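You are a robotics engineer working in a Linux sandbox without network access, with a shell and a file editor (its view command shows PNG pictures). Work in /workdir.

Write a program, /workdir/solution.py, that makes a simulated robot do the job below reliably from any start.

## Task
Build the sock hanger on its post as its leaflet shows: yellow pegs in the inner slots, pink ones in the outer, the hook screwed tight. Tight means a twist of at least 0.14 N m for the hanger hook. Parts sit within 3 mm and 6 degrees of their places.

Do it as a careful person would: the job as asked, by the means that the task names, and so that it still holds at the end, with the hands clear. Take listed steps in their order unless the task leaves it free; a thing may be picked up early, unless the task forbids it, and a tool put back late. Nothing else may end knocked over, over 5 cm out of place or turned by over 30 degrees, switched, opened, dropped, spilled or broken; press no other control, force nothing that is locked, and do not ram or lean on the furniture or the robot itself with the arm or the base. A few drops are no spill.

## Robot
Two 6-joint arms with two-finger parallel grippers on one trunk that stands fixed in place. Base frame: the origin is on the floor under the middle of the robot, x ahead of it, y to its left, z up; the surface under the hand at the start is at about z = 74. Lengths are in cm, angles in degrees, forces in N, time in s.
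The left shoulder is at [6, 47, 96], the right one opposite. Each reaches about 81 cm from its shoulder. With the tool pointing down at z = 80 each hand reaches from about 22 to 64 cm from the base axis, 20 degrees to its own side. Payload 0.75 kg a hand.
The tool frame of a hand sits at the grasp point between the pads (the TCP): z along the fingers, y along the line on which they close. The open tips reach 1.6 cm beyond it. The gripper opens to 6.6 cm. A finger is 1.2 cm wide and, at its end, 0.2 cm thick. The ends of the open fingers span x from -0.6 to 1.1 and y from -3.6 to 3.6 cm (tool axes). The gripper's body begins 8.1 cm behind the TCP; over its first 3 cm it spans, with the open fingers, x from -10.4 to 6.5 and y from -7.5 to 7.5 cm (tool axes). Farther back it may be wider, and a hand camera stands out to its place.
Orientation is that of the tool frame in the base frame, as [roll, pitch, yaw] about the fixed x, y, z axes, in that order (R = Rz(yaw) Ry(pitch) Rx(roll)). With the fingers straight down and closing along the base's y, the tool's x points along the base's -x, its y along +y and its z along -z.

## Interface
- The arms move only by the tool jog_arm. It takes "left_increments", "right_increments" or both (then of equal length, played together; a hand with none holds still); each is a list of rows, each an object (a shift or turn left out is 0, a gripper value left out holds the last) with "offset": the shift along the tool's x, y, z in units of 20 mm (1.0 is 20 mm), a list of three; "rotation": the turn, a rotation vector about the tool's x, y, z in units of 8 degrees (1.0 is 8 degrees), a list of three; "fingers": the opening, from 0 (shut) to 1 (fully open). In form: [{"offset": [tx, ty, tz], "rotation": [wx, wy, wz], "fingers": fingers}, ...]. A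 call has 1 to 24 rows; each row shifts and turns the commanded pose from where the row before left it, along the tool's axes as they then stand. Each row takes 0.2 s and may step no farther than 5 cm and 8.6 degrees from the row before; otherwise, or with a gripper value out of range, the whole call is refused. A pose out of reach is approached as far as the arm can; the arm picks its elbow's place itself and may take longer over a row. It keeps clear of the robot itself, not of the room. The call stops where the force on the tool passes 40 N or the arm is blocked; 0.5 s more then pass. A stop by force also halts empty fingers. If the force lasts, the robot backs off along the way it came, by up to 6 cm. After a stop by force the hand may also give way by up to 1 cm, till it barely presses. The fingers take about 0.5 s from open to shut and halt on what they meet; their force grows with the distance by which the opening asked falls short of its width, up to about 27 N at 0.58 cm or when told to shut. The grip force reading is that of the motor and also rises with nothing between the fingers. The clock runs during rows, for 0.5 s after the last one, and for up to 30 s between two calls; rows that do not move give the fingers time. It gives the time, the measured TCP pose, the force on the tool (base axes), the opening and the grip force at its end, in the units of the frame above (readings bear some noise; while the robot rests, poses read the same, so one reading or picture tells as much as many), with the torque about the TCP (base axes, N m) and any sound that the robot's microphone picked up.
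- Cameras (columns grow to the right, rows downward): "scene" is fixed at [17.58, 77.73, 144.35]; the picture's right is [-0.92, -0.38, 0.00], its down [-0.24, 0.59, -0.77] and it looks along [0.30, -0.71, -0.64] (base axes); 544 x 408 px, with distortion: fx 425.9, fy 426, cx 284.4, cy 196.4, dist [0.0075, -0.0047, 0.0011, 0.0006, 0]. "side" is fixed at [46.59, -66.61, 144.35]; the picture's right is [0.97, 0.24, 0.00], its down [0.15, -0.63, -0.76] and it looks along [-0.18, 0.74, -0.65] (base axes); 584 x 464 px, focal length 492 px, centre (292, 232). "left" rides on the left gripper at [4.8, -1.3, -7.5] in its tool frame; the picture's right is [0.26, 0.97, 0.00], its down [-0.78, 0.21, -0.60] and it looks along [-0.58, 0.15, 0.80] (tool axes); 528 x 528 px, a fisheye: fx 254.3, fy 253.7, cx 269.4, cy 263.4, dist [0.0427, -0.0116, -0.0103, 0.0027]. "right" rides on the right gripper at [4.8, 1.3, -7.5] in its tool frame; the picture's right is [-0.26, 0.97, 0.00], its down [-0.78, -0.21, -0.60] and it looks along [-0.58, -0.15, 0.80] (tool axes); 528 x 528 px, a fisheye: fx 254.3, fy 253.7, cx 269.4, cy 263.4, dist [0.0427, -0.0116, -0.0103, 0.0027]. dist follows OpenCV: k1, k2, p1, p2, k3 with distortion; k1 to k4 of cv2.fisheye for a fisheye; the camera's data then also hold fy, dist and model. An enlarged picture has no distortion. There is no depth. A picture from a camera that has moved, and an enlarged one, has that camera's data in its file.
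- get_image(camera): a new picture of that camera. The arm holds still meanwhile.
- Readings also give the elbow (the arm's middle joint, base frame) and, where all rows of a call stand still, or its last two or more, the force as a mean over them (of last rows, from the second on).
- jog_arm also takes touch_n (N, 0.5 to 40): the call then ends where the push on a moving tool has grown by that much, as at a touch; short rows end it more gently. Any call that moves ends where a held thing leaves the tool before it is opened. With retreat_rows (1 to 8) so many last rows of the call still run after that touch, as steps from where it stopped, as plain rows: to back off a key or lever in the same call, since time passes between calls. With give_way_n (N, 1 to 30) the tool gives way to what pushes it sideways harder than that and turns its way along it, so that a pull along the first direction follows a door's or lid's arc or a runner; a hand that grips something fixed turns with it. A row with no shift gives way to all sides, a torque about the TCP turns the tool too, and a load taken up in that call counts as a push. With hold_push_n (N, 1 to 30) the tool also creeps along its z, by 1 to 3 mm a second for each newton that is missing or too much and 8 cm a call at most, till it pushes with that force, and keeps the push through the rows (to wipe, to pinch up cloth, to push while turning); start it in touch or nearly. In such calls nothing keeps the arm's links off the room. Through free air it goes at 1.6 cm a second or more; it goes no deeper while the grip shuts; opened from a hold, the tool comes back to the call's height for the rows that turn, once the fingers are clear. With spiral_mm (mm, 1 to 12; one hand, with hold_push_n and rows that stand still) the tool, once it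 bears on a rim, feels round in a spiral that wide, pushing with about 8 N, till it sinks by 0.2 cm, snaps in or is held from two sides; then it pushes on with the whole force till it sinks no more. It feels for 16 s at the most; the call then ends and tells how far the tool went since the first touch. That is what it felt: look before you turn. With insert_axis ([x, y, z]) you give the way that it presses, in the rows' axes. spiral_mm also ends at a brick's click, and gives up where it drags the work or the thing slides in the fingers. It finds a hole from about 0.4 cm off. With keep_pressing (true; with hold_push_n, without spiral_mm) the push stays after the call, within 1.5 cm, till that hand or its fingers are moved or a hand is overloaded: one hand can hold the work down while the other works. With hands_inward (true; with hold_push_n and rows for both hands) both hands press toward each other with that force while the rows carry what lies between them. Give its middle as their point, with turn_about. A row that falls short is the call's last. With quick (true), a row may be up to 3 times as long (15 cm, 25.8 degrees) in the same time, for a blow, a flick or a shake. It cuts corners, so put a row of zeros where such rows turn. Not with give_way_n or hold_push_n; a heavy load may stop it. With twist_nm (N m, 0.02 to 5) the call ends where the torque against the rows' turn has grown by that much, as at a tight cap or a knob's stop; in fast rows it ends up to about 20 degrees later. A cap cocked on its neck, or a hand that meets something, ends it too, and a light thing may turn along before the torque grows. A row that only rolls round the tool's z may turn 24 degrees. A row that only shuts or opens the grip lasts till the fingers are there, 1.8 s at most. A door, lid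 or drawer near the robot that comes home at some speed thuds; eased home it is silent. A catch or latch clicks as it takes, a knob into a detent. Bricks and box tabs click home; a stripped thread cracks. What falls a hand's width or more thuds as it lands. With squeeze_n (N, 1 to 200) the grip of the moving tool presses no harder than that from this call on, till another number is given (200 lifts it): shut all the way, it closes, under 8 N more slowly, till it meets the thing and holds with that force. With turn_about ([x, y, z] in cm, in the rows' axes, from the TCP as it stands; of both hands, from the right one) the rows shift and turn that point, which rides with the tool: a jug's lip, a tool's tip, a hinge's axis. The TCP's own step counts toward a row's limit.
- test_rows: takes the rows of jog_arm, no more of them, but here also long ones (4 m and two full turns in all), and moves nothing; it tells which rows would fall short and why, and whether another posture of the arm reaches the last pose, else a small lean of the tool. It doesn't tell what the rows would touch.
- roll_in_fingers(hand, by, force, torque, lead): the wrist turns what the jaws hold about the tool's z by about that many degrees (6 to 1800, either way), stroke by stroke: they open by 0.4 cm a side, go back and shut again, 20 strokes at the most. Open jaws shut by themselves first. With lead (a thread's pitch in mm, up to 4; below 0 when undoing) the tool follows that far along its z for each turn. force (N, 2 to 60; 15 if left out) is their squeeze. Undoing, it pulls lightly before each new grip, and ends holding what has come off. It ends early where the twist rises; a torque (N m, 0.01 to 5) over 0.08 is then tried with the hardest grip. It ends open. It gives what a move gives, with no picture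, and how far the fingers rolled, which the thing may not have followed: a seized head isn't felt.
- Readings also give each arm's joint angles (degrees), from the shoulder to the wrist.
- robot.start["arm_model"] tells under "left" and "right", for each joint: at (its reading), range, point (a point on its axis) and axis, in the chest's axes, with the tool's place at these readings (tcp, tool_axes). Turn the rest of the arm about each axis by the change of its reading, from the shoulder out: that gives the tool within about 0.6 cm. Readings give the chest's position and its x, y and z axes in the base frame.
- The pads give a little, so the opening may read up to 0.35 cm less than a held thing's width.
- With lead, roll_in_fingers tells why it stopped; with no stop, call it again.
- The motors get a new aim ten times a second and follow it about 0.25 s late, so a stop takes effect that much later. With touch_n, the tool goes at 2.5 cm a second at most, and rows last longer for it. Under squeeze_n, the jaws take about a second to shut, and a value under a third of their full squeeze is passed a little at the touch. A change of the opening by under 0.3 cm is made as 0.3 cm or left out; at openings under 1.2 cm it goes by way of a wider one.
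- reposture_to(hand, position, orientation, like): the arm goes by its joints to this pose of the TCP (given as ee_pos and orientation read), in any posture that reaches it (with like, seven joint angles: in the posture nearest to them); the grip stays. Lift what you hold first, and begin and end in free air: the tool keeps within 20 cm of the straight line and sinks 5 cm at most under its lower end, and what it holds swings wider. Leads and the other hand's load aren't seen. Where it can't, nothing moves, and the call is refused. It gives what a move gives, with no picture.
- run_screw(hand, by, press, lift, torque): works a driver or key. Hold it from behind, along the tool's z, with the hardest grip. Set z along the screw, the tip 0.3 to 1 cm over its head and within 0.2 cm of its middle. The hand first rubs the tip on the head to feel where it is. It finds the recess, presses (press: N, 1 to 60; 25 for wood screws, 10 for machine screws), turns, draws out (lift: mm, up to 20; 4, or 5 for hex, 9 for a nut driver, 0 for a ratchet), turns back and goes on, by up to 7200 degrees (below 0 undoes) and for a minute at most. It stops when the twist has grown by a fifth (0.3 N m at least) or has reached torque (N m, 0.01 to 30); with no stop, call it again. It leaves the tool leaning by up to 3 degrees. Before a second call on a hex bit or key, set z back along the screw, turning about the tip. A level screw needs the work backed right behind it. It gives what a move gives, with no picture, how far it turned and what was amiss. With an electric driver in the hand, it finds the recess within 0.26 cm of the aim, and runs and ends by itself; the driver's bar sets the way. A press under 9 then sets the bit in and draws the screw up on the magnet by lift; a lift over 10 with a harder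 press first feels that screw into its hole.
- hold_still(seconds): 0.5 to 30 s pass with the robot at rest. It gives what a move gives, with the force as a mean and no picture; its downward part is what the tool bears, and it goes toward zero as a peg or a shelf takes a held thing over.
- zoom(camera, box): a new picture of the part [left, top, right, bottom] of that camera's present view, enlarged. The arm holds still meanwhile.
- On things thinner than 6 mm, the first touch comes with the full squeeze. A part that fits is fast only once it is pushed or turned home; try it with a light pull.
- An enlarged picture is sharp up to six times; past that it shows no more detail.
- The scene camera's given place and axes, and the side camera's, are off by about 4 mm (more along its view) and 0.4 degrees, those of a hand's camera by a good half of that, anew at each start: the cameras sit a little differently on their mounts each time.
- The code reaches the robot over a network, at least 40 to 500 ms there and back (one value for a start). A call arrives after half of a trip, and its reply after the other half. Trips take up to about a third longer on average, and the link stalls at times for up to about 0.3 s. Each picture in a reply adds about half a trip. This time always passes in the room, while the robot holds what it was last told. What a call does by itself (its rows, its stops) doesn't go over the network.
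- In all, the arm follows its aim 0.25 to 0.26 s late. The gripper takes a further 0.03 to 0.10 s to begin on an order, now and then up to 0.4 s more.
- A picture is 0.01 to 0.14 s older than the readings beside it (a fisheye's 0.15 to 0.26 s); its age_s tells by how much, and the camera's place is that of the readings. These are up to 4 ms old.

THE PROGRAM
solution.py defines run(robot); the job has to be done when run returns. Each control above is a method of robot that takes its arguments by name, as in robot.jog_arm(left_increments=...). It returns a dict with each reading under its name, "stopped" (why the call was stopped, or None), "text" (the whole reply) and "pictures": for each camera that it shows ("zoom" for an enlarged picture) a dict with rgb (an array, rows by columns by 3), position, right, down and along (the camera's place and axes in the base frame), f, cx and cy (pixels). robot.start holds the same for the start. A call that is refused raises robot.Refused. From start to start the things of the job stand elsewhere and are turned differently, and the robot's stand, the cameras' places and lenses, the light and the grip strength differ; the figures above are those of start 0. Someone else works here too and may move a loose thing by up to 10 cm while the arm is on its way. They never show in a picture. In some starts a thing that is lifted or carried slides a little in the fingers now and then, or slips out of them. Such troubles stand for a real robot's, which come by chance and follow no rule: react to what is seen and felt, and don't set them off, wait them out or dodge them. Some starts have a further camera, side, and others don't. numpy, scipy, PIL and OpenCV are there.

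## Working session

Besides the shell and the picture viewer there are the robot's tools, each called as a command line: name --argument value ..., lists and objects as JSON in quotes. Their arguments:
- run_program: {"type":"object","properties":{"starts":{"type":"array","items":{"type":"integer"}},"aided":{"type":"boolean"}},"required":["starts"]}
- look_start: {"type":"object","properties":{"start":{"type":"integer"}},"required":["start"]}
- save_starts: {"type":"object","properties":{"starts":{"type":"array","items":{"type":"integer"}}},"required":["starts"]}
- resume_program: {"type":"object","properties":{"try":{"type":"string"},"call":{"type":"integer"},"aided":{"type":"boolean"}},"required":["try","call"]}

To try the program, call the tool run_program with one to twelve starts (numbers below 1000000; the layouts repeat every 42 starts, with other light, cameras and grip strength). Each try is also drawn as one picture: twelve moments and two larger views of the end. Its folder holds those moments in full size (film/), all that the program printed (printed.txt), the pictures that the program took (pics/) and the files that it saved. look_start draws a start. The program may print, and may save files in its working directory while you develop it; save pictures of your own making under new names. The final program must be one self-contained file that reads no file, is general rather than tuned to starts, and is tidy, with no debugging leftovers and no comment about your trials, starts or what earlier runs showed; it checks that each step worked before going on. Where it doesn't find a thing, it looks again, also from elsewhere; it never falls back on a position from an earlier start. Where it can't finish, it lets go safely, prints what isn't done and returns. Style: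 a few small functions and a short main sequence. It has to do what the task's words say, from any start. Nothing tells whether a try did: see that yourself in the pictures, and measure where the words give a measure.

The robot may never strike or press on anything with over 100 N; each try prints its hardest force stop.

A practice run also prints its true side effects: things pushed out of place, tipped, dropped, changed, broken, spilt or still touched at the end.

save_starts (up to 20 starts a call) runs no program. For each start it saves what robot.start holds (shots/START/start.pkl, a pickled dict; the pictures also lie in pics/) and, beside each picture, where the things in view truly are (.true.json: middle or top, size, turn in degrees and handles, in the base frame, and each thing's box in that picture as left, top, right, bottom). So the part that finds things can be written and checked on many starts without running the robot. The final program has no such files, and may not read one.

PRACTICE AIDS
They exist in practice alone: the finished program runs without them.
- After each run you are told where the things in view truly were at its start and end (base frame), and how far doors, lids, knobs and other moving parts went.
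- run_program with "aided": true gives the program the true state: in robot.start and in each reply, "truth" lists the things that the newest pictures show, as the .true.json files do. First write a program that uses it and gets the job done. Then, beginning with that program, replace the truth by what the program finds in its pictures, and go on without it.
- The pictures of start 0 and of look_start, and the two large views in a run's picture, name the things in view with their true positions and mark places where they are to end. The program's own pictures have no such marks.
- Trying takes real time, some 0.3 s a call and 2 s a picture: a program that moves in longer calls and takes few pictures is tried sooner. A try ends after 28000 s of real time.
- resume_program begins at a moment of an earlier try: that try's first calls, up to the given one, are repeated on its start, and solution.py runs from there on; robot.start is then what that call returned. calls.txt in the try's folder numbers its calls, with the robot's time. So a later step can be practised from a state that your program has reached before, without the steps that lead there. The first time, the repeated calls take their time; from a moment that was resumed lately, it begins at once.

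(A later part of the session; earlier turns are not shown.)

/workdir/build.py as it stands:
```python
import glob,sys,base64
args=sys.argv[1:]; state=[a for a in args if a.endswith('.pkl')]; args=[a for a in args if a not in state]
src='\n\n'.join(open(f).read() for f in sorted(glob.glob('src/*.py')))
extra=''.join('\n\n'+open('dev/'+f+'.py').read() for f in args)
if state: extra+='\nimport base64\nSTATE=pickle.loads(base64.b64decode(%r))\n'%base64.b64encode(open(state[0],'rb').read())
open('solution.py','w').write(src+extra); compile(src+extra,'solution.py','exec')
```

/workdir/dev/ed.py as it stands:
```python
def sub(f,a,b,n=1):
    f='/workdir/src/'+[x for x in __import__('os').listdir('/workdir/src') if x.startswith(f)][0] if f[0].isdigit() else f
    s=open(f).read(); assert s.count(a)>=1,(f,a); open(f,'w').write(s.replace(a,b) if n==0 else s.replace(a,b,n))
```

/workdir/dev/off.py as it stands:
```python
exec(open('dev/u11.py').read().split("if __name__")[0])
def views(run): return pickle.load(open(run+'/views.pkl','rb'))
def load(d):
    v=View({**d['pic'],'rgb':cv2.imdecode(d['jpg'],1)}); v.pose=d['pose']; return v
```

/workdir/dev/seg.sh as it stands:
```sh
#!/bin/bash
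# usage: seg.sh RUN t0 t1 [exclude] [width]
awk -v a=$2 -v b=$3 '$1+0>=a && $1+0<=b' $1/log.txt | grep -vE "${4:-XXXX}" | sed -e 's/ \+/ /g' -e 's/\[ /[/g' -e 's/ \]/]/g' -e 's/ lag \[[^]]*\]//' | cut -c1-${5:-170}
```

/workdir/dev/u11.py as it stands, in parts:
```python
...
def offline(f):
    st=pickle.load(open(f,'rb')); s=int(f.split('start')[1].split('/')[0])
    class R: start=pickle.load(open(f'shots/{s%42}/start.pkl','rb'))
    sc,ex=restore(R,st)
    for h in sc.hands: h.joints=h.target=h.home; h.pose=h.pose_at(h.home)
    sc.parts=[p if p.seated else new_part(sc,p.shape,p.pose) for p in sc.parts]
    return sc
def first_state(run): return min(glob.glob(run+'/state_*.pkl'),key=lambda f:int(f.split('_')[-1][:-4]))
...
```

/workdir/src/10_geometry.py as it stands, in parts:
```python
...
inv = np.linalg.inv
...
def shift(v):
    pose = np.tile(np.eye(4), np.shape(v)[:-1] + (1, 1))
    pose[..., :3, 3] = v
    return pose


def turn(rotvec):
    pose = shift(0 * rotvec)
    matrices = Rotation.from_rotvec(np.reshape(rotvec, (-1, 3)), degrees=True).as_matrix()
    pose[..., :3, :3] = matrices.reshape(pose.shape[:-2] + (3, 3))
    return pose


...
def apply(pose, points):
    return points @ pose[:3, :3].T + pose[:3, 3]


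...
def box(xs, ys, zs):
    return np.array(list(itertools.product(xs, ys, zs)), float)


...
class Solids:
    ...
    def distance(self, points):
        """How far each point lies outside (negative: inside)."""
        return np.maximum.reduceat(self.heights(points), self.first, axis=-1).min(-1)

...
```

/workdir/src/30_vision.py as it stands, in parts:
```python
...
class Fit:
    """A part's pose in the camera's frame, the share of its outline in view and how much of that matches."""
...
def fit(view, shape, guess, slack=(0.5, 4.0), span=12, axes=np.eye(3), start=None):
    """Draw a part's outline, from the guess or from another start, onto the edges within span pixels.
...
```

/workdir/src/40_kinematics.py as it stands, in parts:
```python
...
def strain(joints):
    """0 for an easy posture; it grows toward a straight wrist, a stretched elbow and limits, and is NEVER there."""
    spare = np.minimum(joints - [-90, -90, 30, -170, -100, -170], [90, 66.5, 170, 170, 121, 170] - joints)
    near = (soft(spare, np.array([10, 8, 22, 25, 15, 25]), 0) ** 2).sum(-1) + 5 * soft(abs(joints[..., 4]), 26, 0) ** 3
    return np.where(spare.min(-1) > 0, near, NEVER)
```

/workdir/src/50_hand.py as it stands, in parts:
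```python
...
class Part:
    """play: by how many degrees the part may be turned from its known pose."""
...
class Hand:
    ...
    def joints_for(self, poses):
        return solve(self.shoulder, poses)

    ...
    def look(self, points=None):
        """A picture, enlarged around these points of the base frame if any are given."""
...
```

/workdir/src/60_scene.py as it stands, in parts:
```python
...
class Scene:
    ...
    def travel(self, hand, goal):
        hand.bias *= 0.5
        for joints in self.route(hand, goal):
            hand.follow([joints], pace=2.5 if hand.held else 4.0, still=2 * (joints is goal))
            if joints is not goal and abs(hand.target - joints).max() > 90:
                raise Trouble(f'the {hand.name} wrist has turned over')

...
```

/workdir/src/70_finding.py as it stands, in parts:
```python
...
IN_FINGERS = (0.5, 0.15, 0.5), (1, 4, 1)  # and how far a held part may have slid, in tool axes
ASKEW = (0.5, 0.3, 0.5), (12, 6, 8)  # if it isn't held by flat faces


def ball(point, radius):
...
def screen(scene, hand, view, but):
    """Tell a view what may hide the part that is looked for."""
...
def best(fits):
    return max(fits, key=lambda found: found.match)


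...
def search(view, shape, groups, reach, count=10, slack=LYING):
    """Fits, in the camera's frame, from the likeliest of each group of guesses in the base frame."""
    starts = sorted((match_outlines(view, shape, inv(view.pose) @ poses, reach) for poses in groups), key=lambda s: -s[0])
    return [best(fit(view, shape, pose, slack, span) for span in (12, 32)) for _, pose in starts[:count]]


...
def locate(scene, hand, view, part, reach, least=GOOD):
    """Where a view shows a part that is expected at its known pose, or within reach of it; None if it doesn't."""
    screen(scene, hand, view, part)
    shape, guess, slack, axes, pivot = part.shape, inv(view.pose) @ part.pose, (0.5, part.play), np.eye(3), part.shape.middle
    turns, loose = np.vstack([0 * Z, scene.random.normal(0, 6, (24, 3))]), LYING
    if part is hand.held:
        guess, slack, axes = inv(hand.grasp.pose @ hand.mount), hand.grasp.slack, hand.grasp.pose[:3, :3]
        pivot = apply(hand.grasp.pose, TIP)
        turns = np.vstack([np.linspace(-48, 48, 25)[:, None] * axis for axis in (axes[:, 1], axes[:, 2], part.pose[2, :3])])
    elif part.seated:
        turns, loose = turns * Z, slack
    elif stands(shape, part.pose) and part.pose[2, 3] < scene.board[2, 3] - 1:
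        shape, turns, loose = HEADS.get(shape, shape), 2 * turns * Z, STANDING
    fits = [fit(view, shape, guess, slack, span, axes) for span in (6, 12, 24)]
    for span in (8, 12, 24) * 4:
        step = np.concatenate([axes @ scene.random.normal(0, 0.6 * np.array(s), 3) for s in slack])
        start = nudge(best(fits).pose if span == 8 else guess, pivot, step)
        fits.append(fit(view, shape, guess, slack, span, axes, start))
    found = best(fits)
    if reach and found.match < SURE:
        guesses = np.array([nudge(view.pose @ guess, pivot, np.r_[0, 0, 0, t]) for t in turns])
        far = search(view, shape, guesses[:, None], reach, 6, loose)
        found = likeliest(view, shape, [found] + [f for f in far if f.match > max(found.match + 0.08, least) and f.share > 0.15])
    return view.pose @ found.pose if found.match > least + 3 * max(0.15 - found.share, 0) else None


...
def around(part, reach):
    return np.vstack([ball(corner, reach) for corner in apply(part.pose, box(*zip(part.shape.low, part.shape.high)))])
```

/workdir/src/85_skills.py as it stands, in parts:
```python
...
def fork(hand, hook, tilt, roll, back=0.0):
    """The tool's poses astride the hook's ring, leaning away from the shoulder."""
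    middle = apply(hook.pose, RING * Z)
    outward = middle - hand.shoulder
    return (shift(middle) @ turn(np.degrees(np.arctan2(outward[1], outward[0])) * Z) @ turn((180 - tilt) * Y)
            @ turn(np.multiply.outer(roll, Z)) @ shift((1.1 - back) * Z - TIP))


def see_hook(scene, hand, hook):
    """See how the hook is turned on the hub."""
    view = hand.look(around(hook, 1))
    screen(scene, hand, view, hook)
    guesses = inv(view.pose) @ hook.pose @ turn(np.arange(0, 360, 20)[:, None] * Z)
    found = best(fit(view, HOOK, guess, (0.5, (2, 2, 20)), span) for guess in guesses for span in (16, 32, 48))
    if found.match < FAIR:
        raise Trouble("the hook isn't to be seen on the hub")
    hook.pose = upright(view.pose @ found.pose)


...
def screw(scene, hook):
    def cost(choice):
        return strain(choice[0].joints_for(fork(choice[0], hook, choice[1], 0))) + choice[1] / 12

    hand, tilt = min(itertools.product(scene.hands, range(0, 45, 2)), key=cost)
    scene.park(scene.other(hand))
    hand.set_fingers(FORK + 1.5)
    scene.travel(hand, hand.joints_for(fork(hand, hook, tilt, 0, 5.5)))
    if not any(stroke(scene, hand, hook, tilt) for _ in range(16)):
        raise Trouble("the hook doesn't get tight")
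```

View /workdir/a.png

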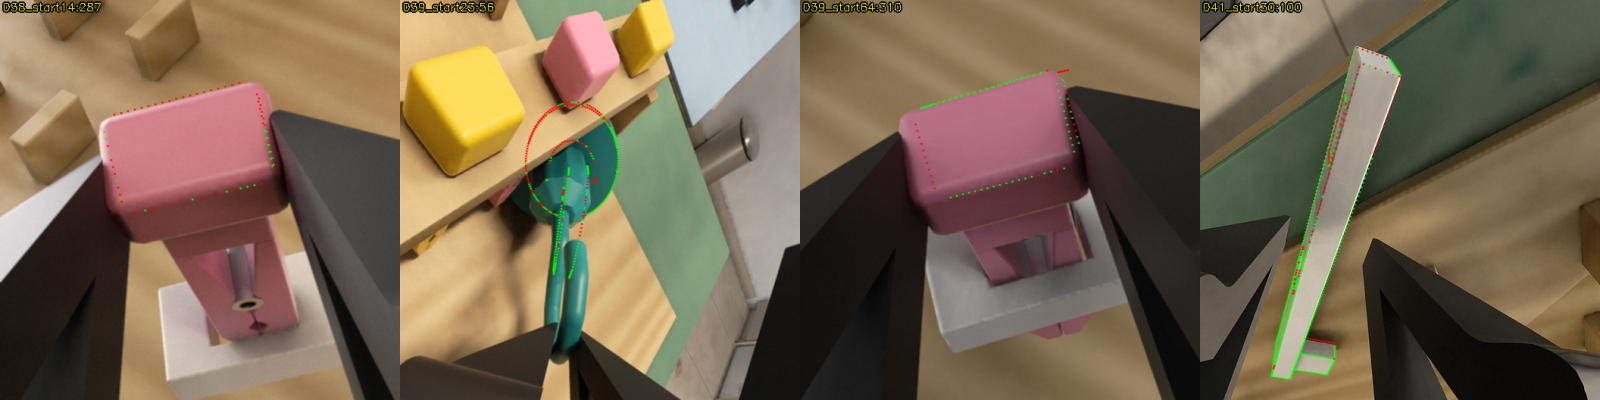

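```bash
cd /workdir && cat > /tmp/e.py <<'EOF'
exec(open('/workdir/dev/ed.py').read())
sub('70', """ASKEW = (0.5, 0.3, 0.5), (12, 6, 8)  # if it isn't held by flat faces
""", """ASKEW = (0.5, 0.3, 0.5), (12, 6, 8)  # if it isn't held by flat faces
PADS = box((-0.3, 1), (-0.6, 0, 0.6), (-0.5, 0.5, 1.5))  # points between the fingers
""")
sub('70', """    screen(scene, hand, view, part)
    shape, guess, slack, axes, pivot""", """    def judged(found):
        let_go = part is hand.held and shape.distance(apply(inv(hand.mount @ found.pose), PADS)).min() > 0.5
        return Fit(guess) if let_go else found

    screen(scene, hand, view, part)
    shape, guess, slack, axes, pivot""")
sub('70', "fits = [fit(view, shape, guess, slack, span, axes) for span in (6, 12, 24)]", "fits = [judged(fit(view, shape, guess, slack, span, axes)) for span in (6, 12, 24)]")
sub('70', "fits.append(fit(view, shape, guess, slack, span, axes, start))", "fits.append(judged(fit(view, shape, guess, slack, span, axes, start)))")
sub('70', "far = search(view, shape, guesses[:, None], reach, 6, loose)", "far = map(judged, search(view, shape, guesses[:, None], reach, 6, loose))")
sub('85', """    view = hand.look(around(hook, 1))
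    screen(scene, hand, view, hook)
    guesses = inv(view.pose) @ hook.pose @ turn(np.arange(0, 360, 20)[:, None] * Z)
    found = best(fit(view, HOOK, guess, (0.5, (2, 2, 20)), span) for guess in guesses for span in (16, 32, 48))
""", """    view, slack, yaws = hand.look(around(hook, 1)), (0.6, (2, 2, 15)), turn(np.arange(0, 360, 20)[:, None] * Z)
    screen(scene, hand, view, hook)
    rough = best(search(view, HOOK, hook.pose @ yaws[:, None], 2.5, 5, slack))
    found = best(fit(view, HOOK, guess, slack, span) for guess in rough.pose @ yaws for span in (12, 32))
""")
sub('85', """        return strain(choice[0].joints_for(fork(choice[0], hook, choice[1], 0))) + choice[1] / 12
""", """        hand, tilt = choice
        return max(strain(hand.joints_for(fork(hand, hook, tilt, 0, back))) for back in (0, 5.5)) + tilt / 12
""")
sub('85', "scene.travel(hand, hand.joints_for(fork(hand, hook, tilt, 0, 5.5)))", "scene.travel(hand, hand.joints_for(fork(hand, hook, tilt, scene.random.uniform(-70, 20), 5.5)))")
EOF
python /tmp/e.py; cat > dev/z9.py <<'EOF'
exec(open('dev/off.py').read())
sc=offline(first_state('runs/041_start99'))
for x in (40,44,48,52,55.5):
  row=[]
  for y in (-9,-4,0,5,11):
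    hook=Part(HOOK,shift([x,y,85.5]))
    def cost(c,backs): return max(strain(c[0].joints_for(fork(c[0],hook,c[1],0,b))) for b in backs)+c[1]/12
    o=[min(itertools.product(sc.hands,range(0,45,2)),key=lambda c:cost(c,B)) for B in ((0,),(0,5.5))]
    row.append('%s%d>%s%d(%.1f)'%(o[0][0].name[0],o[0][1],o[1][0].name[0],o[1][1],cost(o[1],(0,5.5))))
  print(x,*row)
EOF
python dev/z9.py; dev/seg.sh runs/041_start34 1683 2400 "^ *[0-9.]+ [lr] |TEXT|YAW|LOOK|locate|FIT" 190 | head -50
```

```text
40 r0>r0(0.0) r0>r4(0.5) l8>l12(1.0) l0>l2(0.3) l0>l0(0.0)
44 r0>r2(0.3) r6>r10(0.9) l14>l16(1.4) l4>l8(0.8) l0>l0(0.0)
48 r4>r8(0.8) r14>r16(1.4) l22>l22(1.9) l12>l14(1.3) l0>l6(0.6)
52 r12>r14(1.3) r22>r22(1.9) l28>l28(2.6) l20>l20(1.8) l10>l12(1.1)
55.5 r20>r20(1.8) r28>r28(2.5) l36>l36(3.1) l26>l26(2.4) l16>l18(1.6)
1683.0 STEP inspect -0.09633270592364251 cpu 1.3
1683.0 STEP insert None cpu 11.0
1683.0 STEP truth [('pink peg', [30.8, -13.4, 83.2], 0)]
1683.0 CHECKPOINT 1087 pink peg
1683.0 STEP choose PEGS['pink'] [21.8 -16.9 75.2] | r tip[0. 0.1 0.6] z[0. -1. -0.] x[0. -0. 1.] w2.2 > l tip[0. 0.4 -2.7] z[0. 0.8 -0.6] x[0. 0.6 0.8] w1.5 | cost 4.0 seat [30.6 5.2 83.] en
1693.0 STEP pick_up TROUBLE there is no room to take the pink peg this way
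1693.0 STEP survey None cpu 0.0
1693.0 STEP recover None cpu 0.0
1693.0 STEP choose PEGS['pink'] [21.4 -17.1 75.] | r tip[0. 0.1 0.6] z[0. -1. -0.3] x[0. 0.3 -1.] w2.2 | cost 4.1 seat [30.6 5.2 83.] entry [-0. -1. -0.] cpu 2.9
1705.8 STEP pick_up TROUBLE there is no room to take the pink peg this way
1705.8 STEP survey None cpu 0.0
1705.8 STEP recover None cpu 0.0
1705.8 STEP choose TROUBLE no pink peg can be brought to its place
1715.8 IDENT 407 PEGS['pink'] m 0.75 s 0.89 [30.36 -10.71 75.17] tilt 87 OK true (array([-0.04, -0.01, -0.33]), 88) cpu 1.2
1715.8 IDENT 408 PEGS['pink'] m 0.76 s 0.83 [21.72 -16.86 75.16] tilt 77 OK true (array([-0.08, -0.06, 0.16]), 76) cpu 0.8
1715.8 STEP survey None cpu 2.7
1715.8 STEP recover None cpu 2.7
1715.8 STEP choose PEGS['pink'] [21.7 -16.9 75.2] | r tip[0. -0.1 -2.4] z[0. -1. -0.3] x[0. -0.3 1.] w1.5 > l tip[0. -0.1 -0.2] z[0. -0.1 -1.] x[0. 1. -0.1] w2.2 | cost 4.0 seat [30.6 5.2 83
1738.0 STEP pick_up None cpu 1.1
1738.0 STEP choose PEGS['pink'] [21.5 -17.2 79.] | r tip[-0. -0.1 -2.5] z[0. -1. -0.3] x[-0. -0.3 1.] w1.5 > l tip[0. 0.1 -0.2] z[0. 0.1 -1.] x[0. -1. -0.1] w2.2 | cost 4.0 seat [30.6 5.2 83
1772.3 STEP hand_over None cpu 3.5
1772.3 STEP choose PEGS['pink'] [29.1 -4.7 92.5] | l tip[0. 0.2 -0.2] z[-0. 0.1 -1.] x[0. -1. -0.1] w2.2 | cost 4.0 seat [30.6 5.2 83.] entry [0. 1. 0.] cpu 2.1
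1793.3 STEP enter True cpu 1.6
1795.8 STEP push True cpu 0.7
1808.5 STEP straighten None cpu 3.6
1813.2 STEP inspect -0.5150547292806325 cpu 1.2
1813.2 STEP insert None cpu 9.0
1813.2 STEP truth [('pink peg', [30.8, 5.4, 83.2], 0)]
1813.2 CHECKPOINT 1170 pink peg
1813.2 STEP choose TROUBLE no pink peg can be brought to its place
1824.4 IDENT 437 PEGS['pink'] m 0.75 s 0.64 [30.35 -10.77 75.35] tilt 98 OK true (array([-0.05, -0.07, -0.15]), 88) cpu 0.8
1824.4 STEP survey None cpu 1.7
1824.4 STEP recover None cpu 1.7
1824.4 STEP choose TROUBLE no pink peg can be brought to its place
1830.5 IDENT 439 PEGS['pink'] m 0.81 s 0.68 [30.34 -10.82 74.93] tilt 84 OK true (array([-0.06, -0.12, -0.57]), 88) cpu 1.3
1830.5 STEP survey None cpu 2.3
1830.5 STEP recover None cpu 2.3
1830.5 STEP choose TROUBLE no pink peg can be brought to its place
1837.5 IDENT 441 PEGS['pink'] m 0.76 s 0.74 [30.33 -10.89 75.27] tilt 97 OK true (array([-0.07, -0.19, -0.23]), 88) cpu 1.2
1837.5 STEP survey None cpu 2.2
1837.5 STEP recover None cpu 2.2
1837.5 STEP choose TROUBLE no pink peg can be brought to its place
1844.4 IDENT 443 PEGS['pink'] m 0.81 s 0.68 [30.32 -10.78 74.93] tilt 83 OK true (array([-0.08, -0.08, -0.57]), 88) cpu 1.2
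1844.4 STEP survey None cpu 2.1
1844.4 STEP recover None cpu 2.1
1844.4 STEP choose TROUBLE no pink peg can be brought to its place
1851.2 IDENT 445 PEGS['pink'] m 0.81 s 0.69 [30.35 -10.77 74.95] tilt 80 OK true (array([-0.05, -0.07, -0.55]), 88) cpu 1.2
1851.2 STEP survey None cpu 2.1
1851.2 STEP recover None cpu 2.1
1851.2 STEP choose TROUBLE no pink peg can be brought to its place
```

```bash
cd /workdir && ls runs/041_start34 | head -8 | tr '\n' ' '; echo; for r in runs/03[4589]_* runs/041_*; do c=$(grep -c "left the\|slipped\|leaves the" $r/log.txt); [ $c -gt 0 ] && grep -m3 "left the\|slipped\|leaves the" $r/log.txt | grep -v TEXT | grep -v TROUBLE | sed "s|^|$r |" | awk '{printf "%s t=%s %s ", $1,$2,$3; for(i=1;i<=NF;i++) if($i=="p"){print $(i+1),$(i+2),$(i+3),$(i+4)}}'; done; cat runs/03[4589]_*/log.txt runs/041_*/log.txt | grep TROUBLE | grep -v "STEP \(stroke\|enter\|push\|inspect\)" | sed 's/^ *[0-9.]* STEP //' | cut -c1-90 | sort | uniq -c | sort -rn | head -40
```

```text
calls.txt film film.png log.txt pics printed.txt solution.py state_1087.pkl 
runs/034_start10 t=1005.9 l [54.92 0.78 93.92] err
runs/034_start17 t=838.2 r [49.92 -9.44 92.74] err
runs/034_start2 t=925.8 r [50.1 -4.42 93.25] err
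runs/034_start2 t=953.5 r [49.97 -3.87 93. ]
runs/034_start24 t=1219.8 l [45. 7.05 93.99] err
runs/034_start26 t=950.2 r [45.34 -4.21 94.63] err
runs/034_start40 t=1145.5 r [50.59 -3.81 93.55] err
runs/034_start5 t=950.2 l [45.59 1.17 94.98] err
runs/034_start5 t=1310.1 l [46.52 15.45 90.25] err
runs/035_start47 t=890.7 l [45.56 1.3 93.88] err
runs/035_start63 t=784.0 r [49.82 -3.85 93.83] err
runs/038_start105 t=758.9 l [30.07 24.89 90.99] err
runs/038_start13 t=843.2 r [46.04 -9.36 93.88] err
runs/038_start14 t=811.0 l [50.17 10.65 94.06] err
runs/038_start14 t=838.6 l [50.64 11.11 93.79] err
runs/038_start15 t=1124.2 r [40.56 -4.3 94.25] err
runs/038_start16 t=914.7 l [44.64 0.76 93.33] err
runs/038_start16 t=922.9 l [44.88 0.83 93.64] err
runs/038_start18 t=902.1 l [45.1 5.79 93.61] err
runs/038_start22 t=861.0 l [50.57 10.82 94.29] err
runs/038_start22 t=1397.5 r [37.96 9.88 87.09] err
runs/038_start35 t=292.4 l [40.04 14.82 96.02] err
runs/038_start38 t=256.4 r [ 53.33 -11.49 85.43]
runs/038_start42 t=641.5 l [39.57 5.53 94. ]
runs/039_start20 t=759.8 l [45.81 0.77 93.86] err
runs/039_start25 t=956.0 l [50.21 0.74 94.05] err
runs/039_start27 t=785.6 l [44.94 5.79 94.05] err
runs/039_start55 t=1542.5 l [ 40.5 8.13 111.28]
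runs/039_start56 t=601.0 l [59.1 47.59 82.54] err
runs/039_start64 t=1423.5 r [35.74 10.39 89.91] err
runs/039_start80 t=805.8 r [44.98 -3.22 93.04] err
runs/041_start106 t=822.1 l [51.03 11.66 93.48] err
runs/041_start28 t=278.0 l [43.9 12.03 82.71] err
runs/041_start30 t=990.4 l [49.58 0.11 94.71] err
runs/041_start31 t=832.9 r [44.87 -3.82 94.21] err
runs/041_start32 t=702.2 l [45.24 11.46 93.55] err
runs/041_start34 t=594.0 l [37.75 22.98 83.28] err
runs/041_start36 t=923.6 l [45.22 0.63 94.8 ]
     31 pick_up TROUBLE the pink peg isn't where it was
     23 screw TROUBLE the hook isn't to be seen on the hub
     23 choose TROUBLE no arm can be brought to its place
     14 choose TROUBLE no pink peg can be brought to its place
     11 hand_over TROUBLE the pink peg isn't where it was
      9 insert TROUBLE the pink peg didn't stay in its place
      8 choose TROUBLE no hook can be brought to its place
      7 recover TROUBLE the right hand finds no free way
      7 pick_up TROUBLE the left hand finds no free way
      6 choose TROUBLE no yellow peg can be brought to its place
      5 pick_up TROUBLE the arm isn't where it was
      4 pick_up TROUBLE the arm lies otherwise than was thought
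      4 insert TROUBLE the arm doesn't go in
      3 pick_up TROUBLE there is no room to take the yellow peg this way
      3 pick_up TROUBLE the left hand was stopped: stopped in row 7 (left hand): the held thing le
      3 insert TROUBLE the place for the hook isn't to be seen
      2 pick_up TROUBLE there is no room to take the pink peg this way
      2 pick_up TROUBLE there is no room to take the arm this way
      2 pick_up TROUBLE the right hand can't go straight there
      2 pick_up TROUBLE the left hand meets something
      2 pick_up TROUBLE the hook isn't where it was
      2 insert TROUBLE the right hand can't go straight there
      2 insert TROUBLE the left hand can't go straight there
      2 hand_over TROUBLE the arm lies otherwise than was thought
      1 survey TROUBLE the left hand was stopped: stopped in row 5 (left hand): the held thing lef
      1 straighten TROUBLE the right hand can't go straight there
      1 recover TROUBLE the left hand was stopped: stopped in row 5 (left hand): the held thing le
      1 put_down TROUBLE the right hand finds no free way
      1 pick_up TROUBLE there is no room to take the hook this way
      1 pick_up TROUBLE the yellow peg isn't where it was
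      1 pick_up TROUBLE the left hand was stopped: stopped in row 6 (left hand): the held thing le
      1 pick_up TROUBLE the left hand was stopped: stopped in row 15 (left hand): the force on the
      1 pick_up TROUBLE the fingers missed the yellow peg
      1 insert TROUBLE the right hand was stopped: stopped in row 7 (right hand): the held thing l
      1 insert TROUBLE the right hand was stopped: stopped in row 6 (right hand): the force on the
      1 insert TROUBLE the right hand was stopped: stopped in row 16 (right hand): the held thing 
      1 insert TROUBLE the right hand was stopped: it is out of reach
      1 insert TROUBLE the place for the pink peg isn't to be seen
      1 insert TROUBLE the left hand was stopped: stopped in row 8 (left hand): the held thing lef
      1 insert TROUBLE the left hand was stopped: stopped in row 7 (left hand): the held thing lef
```

```bash
cd /workdir
python build.py hooks x18 && python -m pyflakes solution.py 2>/dev/null | head; python -c "import ast;ast.parse(open('solution.py').read())"
```

```text
(no output)
```

run_program --starts '[141,72,76,37,39,41,43,44,45,46]' --aided true

```text
start 141: the program ran to its end; ended at 1403 s after 877 calls; force stops 0; side effects: none; picture: runs/042_start141/film.png
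truly, at the start (base frame, cm): hanger arm middle [36.7, 15.9, 75.5], turned -178.0 degrees; hanger arm middle [44.8, 7.4, 75.5], turned -10.0 degrees; hanger arm middle [52.7, 18.6, 76.0], turned 86.0 degrees; hanger arm middle [32.0, -5.7, 75.5], turned -118.0 degrees; yellow peg middle [47.7, -25.0, 79.0], turned -90.0 degrees; yellow peg middle [47.7, -35.0, 79.0], turned -90.0 degrees; yellow peg middle [39.7, -40.0, 79.0], turned -90.0 degrees; yellow peg middle [39.7, -30.0, 79.0], turned -90.0 degrees; pink peg middle [47.7, -30.0, 79.0], turned -90.0 degrees; pink peg middle [47.7, -40.0, 79.0], turned -90.0 degrees; pink peg middle [39.7, -25.0, 79.0], turned -90.0 degrees; pink peg middle [39.7, -35.0, 79.0], turned -90.0 degrees; hanger hook middle [32.8, -26.8, 77.5], turned 37.0 degrees; hanger hub middle [40.2, -4.0, 83.4], turned -45.0 degrees; sock hanger board middle [40.7, -4.0, 77.8], turned -90.0 degrees
truly, at the end (base frame, cm): hanger arm middle [34.5, 1.9, 84.0], turned 134.0 degrees; hanger arm middle [45.8, -9.9, 84.0], turned -46.0 degrees; hanger arm middle [34.3, -9.7, 84.0], turned -136.0 degrees; hanger arm middle [46.1, 1.7, 84.0], turned 44.0 degrees; yellow peg middle [34.8, 1.6, 83.2], turned -46.0 degrees; yellow peg middle [45.5, -9.7, 83.2], turned -46.0 degrees; yellow peg middle [34.6, -9.5, 83.2], turned -136.0 degrees; yellow peg middle [45.8, 1.4, 83.2], turned -135.0 degrees; pink peg middle [31.0, 5.4, 83.2], turned -46.0 degrees; pink peg middle [30.7, -13.2, 83.2], turned -135.0 degrees; pink peg middle [49.6, 5.2, 83.2], turned -136.0 degrees; pink peg middle [49.3, -13.7, 83.2], turned -47.0 degrees; hanger hook middle [40.2, -4.0, 90.6], turned -4.0 degrees; hanger hub middle [40.2, -4.0, 83.4], turned -46.0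 degrees
4144 cpu 314 real 2213

start 72: the program ran to its end; ended at 1460 s after 928 calls; force stops 0; side effects: none; picture: runs/042_start72/film.png
truly, at the start (base frame, cm): hanger arm middle [57.5, 13.4, 75.5], turned -42.0 degrees; hanger arm middle [54.2, 38.1, 75.6], turned 103.0 degrees; hanger arm middle [35.1, 24.4, 76.0], turned 134.0 degrees; hanger arm middle [39.8, 4.8, 75.5], turned -45.0 degrees; yellow peg middle [57.7, -20.0, 79.0], turned -90.0 degrees; yellow peg middle [57.7, -30.0, 79.0], turned -90.0 degrees; yellow peg middle [49.7, -35.0, 79.0], turned -90.0 degrees; yellow peg middle [49.7, -25.0, 79.0], turned -90.0 degrees; pink peg middle [57.7, -25.0, 79.0], turned -90.0 degrees; pink peg middle [57.7, -35.0, 79.0], turned -90.0 degrees; pink peg middle [49.7, -20.0, 79.0], turned -90.0 degrees; pink peg middle [49.7, -30.0, 79.0], turned -90.0 degrees; hanger hook middle [37.2, -17.8, 76.0], turned 104.0 degrees; hanger hub middle [50.2, 1.0, 83.4], turned -45.0 degrees; sock hanger board middle [50.7, 1.0, 77.8], turned -90.0 degrees
truly, at the end (base frame, cm): hanger arm middle [44.3, 6.7, 84.0], turned 136.0 degrees; hanger arm middle [44.3, -4.8, 84.0], turned -135.0 degrees; hanger arm middle [55.9, 6.8, 84.0], turned 45.0 degrees; hanger arm middle [55.9, -4.8, 84.0], turned -45.0 degrees; yellow peg middle [44.6, -4.5, 83.2], turned -135.0 degrees; yellow peg middle [44.6, 6.4, 83.2], turned -43.0 degrees; yellow peg middle [55.5, 6.5, 83.2], turned -135.0 degrees; yellow peg middle [55.7, -4.6, 83.2], turned -44.0 degrees; pink peg middle [40.7, 10.2, 83.2], turned -41.0 degrees; pink peg middle [59.4, -8.3, 83.2], turned -44.0 degrees; pink peg middle [59.5, 10.3, 83.2], turned -136.0 degrees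; pink peg middle [40.7, -8.3, 83.2], turned 45.0 degrees; hanger hook middle [50.1, 1.0, 90.6], turned -15.0 degrees
4144 cpu 303 real 2278

start 76: the program ran to its end; ended at 1625 s after 840 calls; force stops 0; side effects: none; picture: runs/042_start76/film.png
truly, at the start (base frame, cm): hanger arm middle [48.8, 28.8, 76.8], turned 180.0 degrees; hanger arm middle [41.3, 35.3, 75.5], turned 0.0 degrees; hanger arm middle [39.6, 18.8, 76.0], turned -65.0 degrees; hanger arm middle [31.7, 5.0, 75.5], turned -99.0 degrees; yellow peg middle [47.7, -25.0, 79.0], turned -90.0 degrees; yellow peg middle [47.7, -35.0, 79.0], turned -90.0 degrees; yellow peg middle [39.7, -40.0, 79.0], turned -90.0 degrees; yellow peg middle [39.7, -30.0, 79.0], turned -90.0 degrees; pink peg middle [47.7, -30.0, 79.0], turned -90.0 degrees; pink peg middle [47.7, -40.0, 79.0], turned -90.0 degrees; pink peg middle [39.7, -25.0, 79.0], turned -90.0 degrees; pink peg middle [39.7, -35.0, 79.0], turned -90.0 degrees; hanger hook middle [22.5, -29.5, 76.9], turned -110.0 degrees; hanger hub middle [40.2, -4.0, 83.4], turned -45.0 degrees; sock hanger board middle [40.7, -4.0, 77.8], turned -90.0 degrees; sock hanger leaflet middle [72.3, -5.4, 87.3], turned -101.0 degrees
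truly, at the end (base frame, cm): hanger arm middle [45.8, 1.7, 84.0], turned 45.0 degrees; hanger arm middle [34.2, -9.8, 84.0], turned -135.0 degrees; hanger arm middle [34.2, 1.7, 84.0], turned 135.0 degrees; hanger arm middle [45.8, -9.9, 84.0], turned -45.0 degrees; yellow peg middle [45.5, 1.4, 83.2], turned -135.0 degrees; yellow peg middle [34.5, -9.5, 83.2], turned -135.0 degrees; yellow peg middle [34.5, 1.5, 83.2], turned -48.0 degrees; yellow peg middle [45.5, -9.6, 83.2], turned -46.0 degrees; pink peg middle [49.4, 5.3, 83.2], turned -135.0 degrees; pink peg middle [30.7, -13.3, 83.2], turned -135.0 degrees; pink peg middle [30.7, 5.3, 83.2], turned -45.0 degrees; pink peg middle [49.4, -13.4, 83.2], turned -45.0 degrees; hanger hook middle [40.0, -4.0, 90.6], turned 0.0 degrees; hanger hub middle [40.0, -4.0, 83.4], turned -45.0 degrees
4144 cpu 292 real 2423

start 37: the program ran to its end; ended at 1474 s after 812 calls; force stops 0; side effects: none; picture: runs/042_start37/film.png
truly, at the start (base frame, cm): hanger arm middle [56.9, 19.3, 76.0], turned -99.0 degrees; hanger arm middle [49.0, 34.3, 75.5], turned 7.0 degrees; hanger arm middle [30.7, 3.6, 75.5], turned -89.0 degrees; hanger arm middle [41.3, 1.7, 75.5], turned -16.0 degrees; yellow peg middle [52.7, -25.0, 79.0], turned -90.0 degrees; yellow peg middle [52.7, -35.0, 79.0], turned -90.0 degrees; yellow peg middle [44.7, -40.0, 79.0], turned -90.0 degrees; yellow peg middle [44.7, -30.0, 79.0], turned -90.0 degrees; pink peg middle [52.7, -30.0, 79.0], turned -90.0 degrees; pink peg middle [52.7, -40.0, 79.0], turned -90.0 degrees; pink peg middle [44.7, -25.0, 79.0], turned -90.0 degrees; pink peg middle [44.7, -35.0, 79.0], turned -90.0 degrees; hanger hook middle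 [32.4, -31.8, 77.2], turned 162.0 degrees; hanger hub middle [45.2, -4.0, 83.4], turned -45.0 degrees; sock hanger board middle [45.7, -4.0, 77.8], turned -90.0 degrees
truly, at the end (base frame, cm): hanger arm middle [39.3, -9.7, 84.0], turned -135.0 degrees; hanger arm middle [39.4, 1.9, 84.0], turned 135.0 degrees; hanger arm middle [50.9, -9.7, 84.0], turned -45.0 degrees; hanger arm middle [50.9, 1.9, 84.0], turned 45.0 degrees; yellow peg middle [39.6, 1.6, 83.2], turned -45.0 degrees; yellow peg middle [50.7, -9.5, 83.2], turned -45.0 degrees; yellow peg middle [39.6, -9.5, 83.2], turned 45.0 degrees; yellow peg middle [50.6, 1.6, 83.2], turned 46.0 degrees; pink peg middle [54.4, 5.5, 83.2], turned 44.0 degrees; pink peg middle [54.5, -13.3, 83.2], turned -44.0 degrees; pink peg middle [35.7, -13.3, 83.2], turned 45.0 degrees; pink peg middle [35.8, 5.4, 83.2], turned -45.0 degrees; hanger hook middle [45.1, -3.9, 90.6], turned -57.0 degrees
4144 cpu 261 real 2224

start 39: the program ran to its end; ended at 1314 s after 847 calls; force stops 0; side effects: none; picture: runs/042_start39/film.png
truly, at the start (base frame, cm): hanger arm middle [57.1, 44.6, 75.2], turned 41.0 degrees; hanger arm middle [32.5, 27.2, 76.4], turned 134.0 degrees; hanger arm middle [32.6, 14.7, 75.0], turned -37.0 degrees; hanger arm middle [38.5, 40.1, 76.1], turned 29.0 degrees; yellow peg middle [52.7, -15.0, 79.0], turned -90.0 degrees; yellow peg middle [52.7, -25.0, 79.0], turned -90.0 degrees; yellow peg middle [44.7, -30.0, 79.0], turned -90.0 degrees; yellow peg middle [44.7, -20.0, 79.0], turned -90.0 degrees; pink peg middle [52.7, -20.0, 79.0], turned -90.0 degrees; pink peg middle [52.7, -30.0, 79.0], turned -90.0 degrees; pink peg middle [44.7, -15.0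, 79.0], turned -90.0 degrees; pink peg middle [44.7, -25.0, 79.0], turned -90.0 degrees; hanger hook middle [33.1, -17.2, 77.5], turned -178.0 degrees; hanger hub middle [45.2, 6.0, 83.4], turned -45.0 degrees; sock hanger board middle [45.7, 6.0, 77.8], turned -90.0 degrees
truly, at the end (base frame, cm): hanger arm middle [39.2, 0.1, 84.0], turned -135.0 degrees; hanger arm middle [50.8, 11.6, 84.0], turned 45.0 degrees; hanger arm middle [50.8, 0.1, 84.0], turned -45.0 degrees; hanger arm middle [39.4, 11.8, 84.0], turned 134.0 degrees; yellow peg middle [39.5, 0.4, 83.2], turned -135.0 degrees; yellow peg middle [50.6, 0.4, 83.2], turned -46.0 degrees; yellow peg middle [50.5, 11.4, 83.2], turned -135.0 degrees; yellow peg middle [39.6, 11.5, 83.2], turned -47.0 degrees; pink peg middle [35.7, -3.4, 83.2], turned 45.0 degrees; pink peg middle [54.4, 15.2, 83.2], turned -135.0 degrees; pink peg middle [35.9, 15.4, 83.2], turned -47.0 degrees; pink peg middle [54.4, -3.4, 83.2], turned -45.0 degrees; hanger hook middle [45.0, 5.9, 90.6], turned 140.0 degrees; hanger hub middle [45.0, 5.9, 83.4], turned -45.0 degrees
4144 cpu 270 real 2096

start 41: the program ran to its end; ended at 1537 s after 961 calls; force stops 0; side effects: none; picture: runs/042_start41/film.png
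truly, at the start (base frame, cm): hanger arm middle [46.7, 19.0, 76.0], turned 153.0 degrees; hanger arm middle [39.9, 3.7, 75.5], turned -28.0 degrees; hanger arm middle [45.9, 31.8, 76.0], turned 119.0 degrees; hanger arm middle [53.2, 7.0, 75.5], turned -73.0 degrees; yellow peg middle [47.7, -25.0, 79.0], turned -90.0 degrees; yellow peg middle [47.7, -35.0, 79.0], turned -90.0 degrees; yellow peg middle [39.7, -40.0, 79.0], turned -90.0 degrees; yellow peg middle [39.7, -30.0, 79.0], turned -90.0 degrees; pink peg middle [47.7, -30.0, 79.0], turned -90.0 degrees; pink peg middle [47.7, -40.0, 79.0], turned -90.0 degrees; pink peg middle [39.7, -25.0, 79.0], turned -90.0 degrees; pink peg middle [39.7, -35.0, 79.0], turned -90.0 degrees; hanger hook middle [33.2, -30.6, 77.5], turned -30.0 degrees; hanger hub middle [40.2, -4.0, 83.4], turned -45.0 degrees; sock hanger board middle [40.7, -4.0, 77.8], turned -90.0 degrees
truly, at the end (base frame, cm): hanger arm middle [44.0, 0.2, 84.0], turned 45.0 degrees; hanger arm middle [44.0, -11.3, 84.0], turned -45.0 degrees; hanger arm middle [32.5, -11.5, 84.0], turned -134.0 degrees; hanger arm middle [32.4, 0.2, 84.0], turned 135.0 degrees; yellow peg middle [32.8, -11.1, 83.2], turned 46.0 degrees; yellow peg middle [43.7, 0.0, 83.2], turned -134.0 degrees; yellow peg middle [32.7, 0.0, 83.2], turned -45.0 degrees; yellow peg middle [43.8, -11.0, 83.2], turned -45.0 degrees; pink peg middle [47.5, 3.7, 83.2], turned 45.0 degrees; pink peg middle [29.0, -15.1, 83.2], turned 46.0 degrees; pink peg middle [47.6, -14.9, 83.2], turned -45.0 degrees; pink peg middle [28.8, 3.7, 83.2], turned -46.0 degrees; hanger hook middle [38.2, -5.6, 90.6], turned -179.0 degrees; hanger hub middle [38.2, -5.6, 83.4], turned -44.0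 degrees
4144 cpu 360 real 2440

start 43: the program ran to its end; ended at 1345 s after 875 calls; force stops 0; side effects: none; picture: runs/042_start43/film.png
truly, at the start (base frame, cm): hanger arm middle [56.5, 20.1, 75.5], turned -54.0 degrees; hanger arm middle [60.1, 42.0, 75.5], turned -94.0 degrees; hanger arm middle [39.9, 50.0, 76.4], turned -106.0 degrees; hanger arm middle [34.3, 18.3, 75.5], turned -128.0 degrees; yellow peg middle [52.7, -10.0, 79.0], turned -90.0 degrees; yellow peg middle [52.7, -20.0, 79.0], turned -90.0 degrees; yellow peg middle [44.7, -25.0, 79.0], turned -90.0 degrees; yellow peg middle [44.7, -15.0, 79.0], turned -90.0 degrees; pink peg middle [52.7, -15.0, 79.0], turned -90.0 degrees; pink peg middle [52.7, -25.0, 79.0], turned -90.0 degrees; pink peg middle [44.7, -10.0, 79.0], turned -90.0 degrees; pink peg middle [44.7, -20.0, 79.0], turned -90.0 degrees; hanger hook middle [30.3, -12.9, 77.5], turned 114.0 degrees; hanger hub middle [45.2, 11.0, 83.4], turned -45.0 degrees; sock hanger board middle [45.7, 11.0, 77.8], turned -90.0 degrees
truly, at the end (base frame, cm): hanger arm middle [50.9, 5.0, 84.0], turned -45.0 degrees; hanger arm middle [39.4, 16.6, 84.0], turned 135.0 degrees; hanger arm middle [39.3, 5.1, 84.0], turned -135.0 degrees; hanger arm middle [50.8, 16.7, 84.0], turned 46.0 degrees; yellow peg middle [50.5, 16.4, 83.2], turned 47.0 degrees; yellow peg middle [50.6, 5.3, 83.2], turned -45.0 degrees; yellow peg middle [39.7, 16.3, 83.2], turned -45.0 degrees; yellow peg middle [39.6, 5.3, 83.2], turned -135.0 degrees; pink peg middle [54.3, 20.4, 83.2], turned 46.0 degrees; pink peg middle [35.7, 1.5, 83.2], turned 44.0 degrees; pink peg middle [35.9, 20.2, 83.2], turned -43.0 degrees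; pink peg middle [54.4, 1.5, 83.2], turned -45.0 degrees; hanger hook middle [45.1, 10.8, 90.6], turned -19.0 degrees; hanger hub middle [45.1, 10.8, 83.4], turned -45.0 degrees
4144 cpu 285 real 2157

start 44: the program ran to its end; ended at 1598 s after 920 calls; force stops 0; side effects: none; picture: runs/042_start44/film.png
truly, at the start (base frame, cm): hanger arm middle [70.6, 27.5, 75.5], turned 82.0 degrees; hanger arm middle [63.1, -0.3, 75.5], turned -94.0 degrees; hanger arm middle [46.2, 25.3, 76.8], turned -90.0 degrees; hanger arm middle [33.6, 30.4, 75.1], turned -112.0 degrees; yellow peg middle [57.7, -25.0, 79.0], turned -90.0 degrees; yellow peg middle [57.7, -35.0, 79.0], turned -90.0 degrees; yellow peg middle [49.7, -40.0, 79.0], turned -90.0 degrees; yellow peg middle [49.7, -30.0, 79.0], turned -90.0 degrees; pink peg middle [57.7, -30.0, 79.0], turned -90.0 degrees; pink peg middle [57.7, -40.0, 79.0], turned -90.0 degrees; pink peg middle [49.7, -25.0, 79.0], turned -90.0 degrees; pink peg middle [49.7, -35.0, 79.0], turned -90.0 degrees; hanger hook middle [36.6, -30.0, 77.2], turned 157.0 degrees; hanger hub middle [50.2, -4.0, 83.4], turned -45.0 degrees; sock hanger board middle [50.7, -4.0, 77.8], turned -90.0 degrees
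truly, at the end (base frame, cm): hanger arm middle [44.2, -9.7, 84.0], turned -136.0 degrees; hanger arm middle [55.8, -10.0, 84.0], turned -46.0 degrees; hanger arm middle [44.4, 1.7, 84.0], turned 135.0 degrees; hanger arm middle [56.1, 1.5, 84.0], turned 43.0 degrees; yellow peg middle [55.8, 1.2, 83.2], turned 43.0 degrees; yellow peg middle [55.5, -9.7, 83.2], turned -50.0 degrees; yellow peg middle [44.7, 1.4, 83.2], turned -44.0 degrees; yellow peg middle [44.5, -9.4, 83.2], turned 44.0 degrees; pink peg middle [59.8, 4.9, 83.2], turned -138.0 degrees; pink peg middle [40.6, -13.2, 83.2], turned -137.0 degrees; pink peg middle [59.3, -13.7, 83.2], turned -48.0 degrees; pink peg middle [40.8, 5.4, 83.2], turned -48.0 degrees; hanger hook middle [50.1, -4.1, 90.6], turned -38.0 degrees
4144 cpu 284 real 2338

start 45: the program ran to its end; ended at 1422 s after 952 calls; force stops 0; side effects: none; picture: runs/042_start45/film.png
truly, at the start (base frame, cm): hanger arm middle [58.4, 24.5, 75.5], turned 87.0 degrees; hanger arm middle [48.2, 30.3, 76.8], turned -90.0 degrees; hanger arm middle [41.6, 18.2, 75.5], turned -71.0 degrees; hanger arm middle [37.0, 35.0, 76.7], turned -16.0 degrees; yellow peg middle [52.7, -20.0, 79.0], turned -90.0 degrees; yellow peg middle [52.7, -30.0, 79.0], turned -90.0 degrees; yellow peg middle [44.7, -35.0, 79.0], turned -90.0 degrees; yellow peg middle [44.7, -25.0, 79.0], turned -90.0 degrees; pink peg middle [52.7, -25.0, 79.0], turned -90.0 degrees; pink peg middle [52.7, -35.0, 79.0], turned -90.0 degrees; pink peg middle [44.7, -20.0, 79.0], turned -90.0 degrees; pink peg middle [44.7, -30.0, 79.0], turned -90.0 degrees; hanger hook middle [32.3, -21.0, 77.5], turned 52.0 degrees; hanger hub middle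 [45.2, 1.0, 83.4], turned -45.0 degrees; sock hanger board middle [45.7, 1.0, 77.8], turned -90.0 degrees
truly, at the end (base frame, cm): hanger arm middle [40.0, 6.2, 84.0], turned 135.0 degrees; hanger arm middle [51.5, 6.2, 84.0], turned 45.0 degrees; hanger arm middle [51.4, -5.5, 84.0], turned -46.0 degrees; hanger arm middle [39.9, -5.3, 84.0], turned -135.0 degrees; yellow peg middle [51.1, 5.9, 83.2], turned -133.0 degrees; yellow peg middle [51.1, -5.3, 83.2], turned -46.0 degrees; yellow peg middle [40.2, -5.0, 83.2], turned 45.0 degrees; yellow peg middle [40.2, 5.9, 83.2], turned -48.0 degrees; pink peg middle [36.4, 9.7, 83.2], turned -45.0 degrees; pink peg middle [54.9, -9.1, 83.2], turned -48.0 degrees; pink peg middle [36.3, -8.9, 83.2], turned 45.0 degrees; pink peg middle [55.1, 9.8, 83.2], turned -135.0 degrees; hanger hook middle [45.7, 0.4, 90.6], turned -21.0 degrees
4144 cpu 300 real 2329

start 46: the program ran to its end; ended at 1363 s after 851 calls; force stops 0; side effects: none; picture: runs/042_start46/film.png
truly, at the start (base frame, cm): hanger arm middle [35.1, 31.4, 76.0], turned 113.0 degrees; hanger arm middle [52.7, 32.2, 75.8], turned 121.0 degrees; hanger arm middle [52.6, 13.8, 75.5], turned -179.0 degrees; hanger arm middle [41.8, 19.3, 76.1], turned -90.0 degrees; yellow peg middle [52.7, -25.0, 79.0], turned -90.0 degrees; yellow peg middle [52.7, -35.0, 79.0], turned -90.0 degrees; yellow peg middle [44.7, -40.0, 79.0], turned -90.0 degrees; yellow peg middle [44.7, -30.0, 79.0], turned -90.0 degrees; pink peg middle [52.7, -30.0, 79.0], turned -90.0 degrees; pink peg middle [52.7, -40.0, 79.0], turned -90.0 degrees; pink peg middle [44.7, -25.0, 79.0], turned -90.0 degrees; pink peg middle [44.7, -35.0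, 79.0], turned -90.0 degrees; hanger hook middle [37.4, -30.7, 77.5], turned 46.0 degrees; hanger hub middle [45.2, -4.0, 83.4], turned -45.0 degrees; sock hanger board middle [45.7, -4.0, 77.8], turned -90.0 degrees
truly, at the end (base frame, cm): hanger arm middle [50.8, 1.7, 84.0], turned 45.0 degrees; hanger arm middle [39.3, -9.9, 84.0], turned -135.0 degrees; hanger arm middle [39.2, 1.6, 84.0], turned 136.0 degrees; hanger arm middle [50.9, -9.8, 84.0], turned -44.0 degrees; yellow peg middle [50.5, 1.4, 83.2], turned 45.0 degrees; yellow peg middle [39.5, -9.5, 83.2], turned -135.0 degrees; yellow peg middle [39.5, 1.4, 83.2], turned -45.0 degrees; yellow peg middle [50.6, -9.5, 83.2], turned -44.0 degrees; pink peg middle [35.6, 5.1, 83.2], turned -44.0 degrees; pink peg middle [54.6, -13.3, 83.2], turned -44.0 degrees; pink peg middle [35.7, -13.5, 83.2], turned -135.0 degrees; pink peg middle [54.4, 5.3, 83.2], turned 45.0 degrees; hanger hook middle [45.1, -4.1, 90.6], turned 142.0 degrees
4144 cpu 302 real 2217
```

```bash
cd /workdir && cp -r src old/src_042 && python dev/st.py 'runs/042*' | cut -c1-900; ls runs/042_start44 | grep -v state_
```

```text
042_start37  Hv A+ A+ A>+ A+ H+(0.5)ssssssT Y+ Y+(-0.9) Y+(-0.4) Y>+ P+ P+ P+(-0.5) P>+ t=1464
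042_start39  Hv A+ A>+ A+ A+ H+(0.4)ssssssT Y+ Y+ Y+ Y>+ P+ P+ P+ P>+ t=1305
042_start41 [176 pick_up:right hand was stopped: stopped in] H>>v A+ A>>+ A>+ A>+ H+(0.4)ssssssT[883 pick_up:right hand was stopped: stopped in] Y+[964 pick_up:right hand was stopped: stopped in] Y+(-0.7) Y+(-0.7) Y+(None)[1157 insert:yellow peg didn't stay in its plac] Y>+ P+ P+ P+(-0.7) P+ t=1532
042_start43 F Hv A+ A+ A+ A>>+ H+ssssssT Y+ Y+ Y+[926 pick_up:fingers missed yellow peg] Y>+ P+ P+ P+ P>+ t=1337
042_start44  Hv A>>+ A+ A>+ A>[563 hand_over:arm isn't where it was]v A+ H+(0.4)sssssssT Y+ Y+(-0.4) Y+ Y>>>+ P+ P+ P+ P>+ t=1589
042_start45 [181 pick_up:hook isn't where it was] Hv A+ A+ A>+ A>+ H+(0.4)sssssssT Y+ Y+ Y+ Y>>>+ P+ P+++ P+ P>+ t=1414
042_start46  Hv A+ A+ A>+[397 pick_up:arm isn't where it was][416 pick_up:arm isn't where it was] A>+ H+(0.4)sssssssT Y+[850 pick_up:right hand was stopped: stopped in] Y+ Y+[977 pick_up:there is no room to take yellow pe] Y>+ P+ P+ P+ P>+ t=1354
042_start72  H>v A+ A>>+ A>+(0.5) A>>>+ H+(0.4)ssssssT Y+ Y+ Y+ Y>+ P+ P+ P+ P>+ t=1451
042_start76  H>>v A+ A+[466 pick_up:arm isn't where it was] A>+ A>+ H+(0.5)ssssssT Y+ Y+ Y+ Y+ P+ P+ P+ P+++ t=1618
042_start141  Hv A+ A>>+ A+ A>+ H+(0.4)ssssssT Y+(-0.7) Y+ Y+ Y>>>+ P+ P+ P+(-0.5) P>>>+ t=1398
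calls.txt
film
film.png
log.txt
pics
printed.txt
solution.py
views.pkl
```

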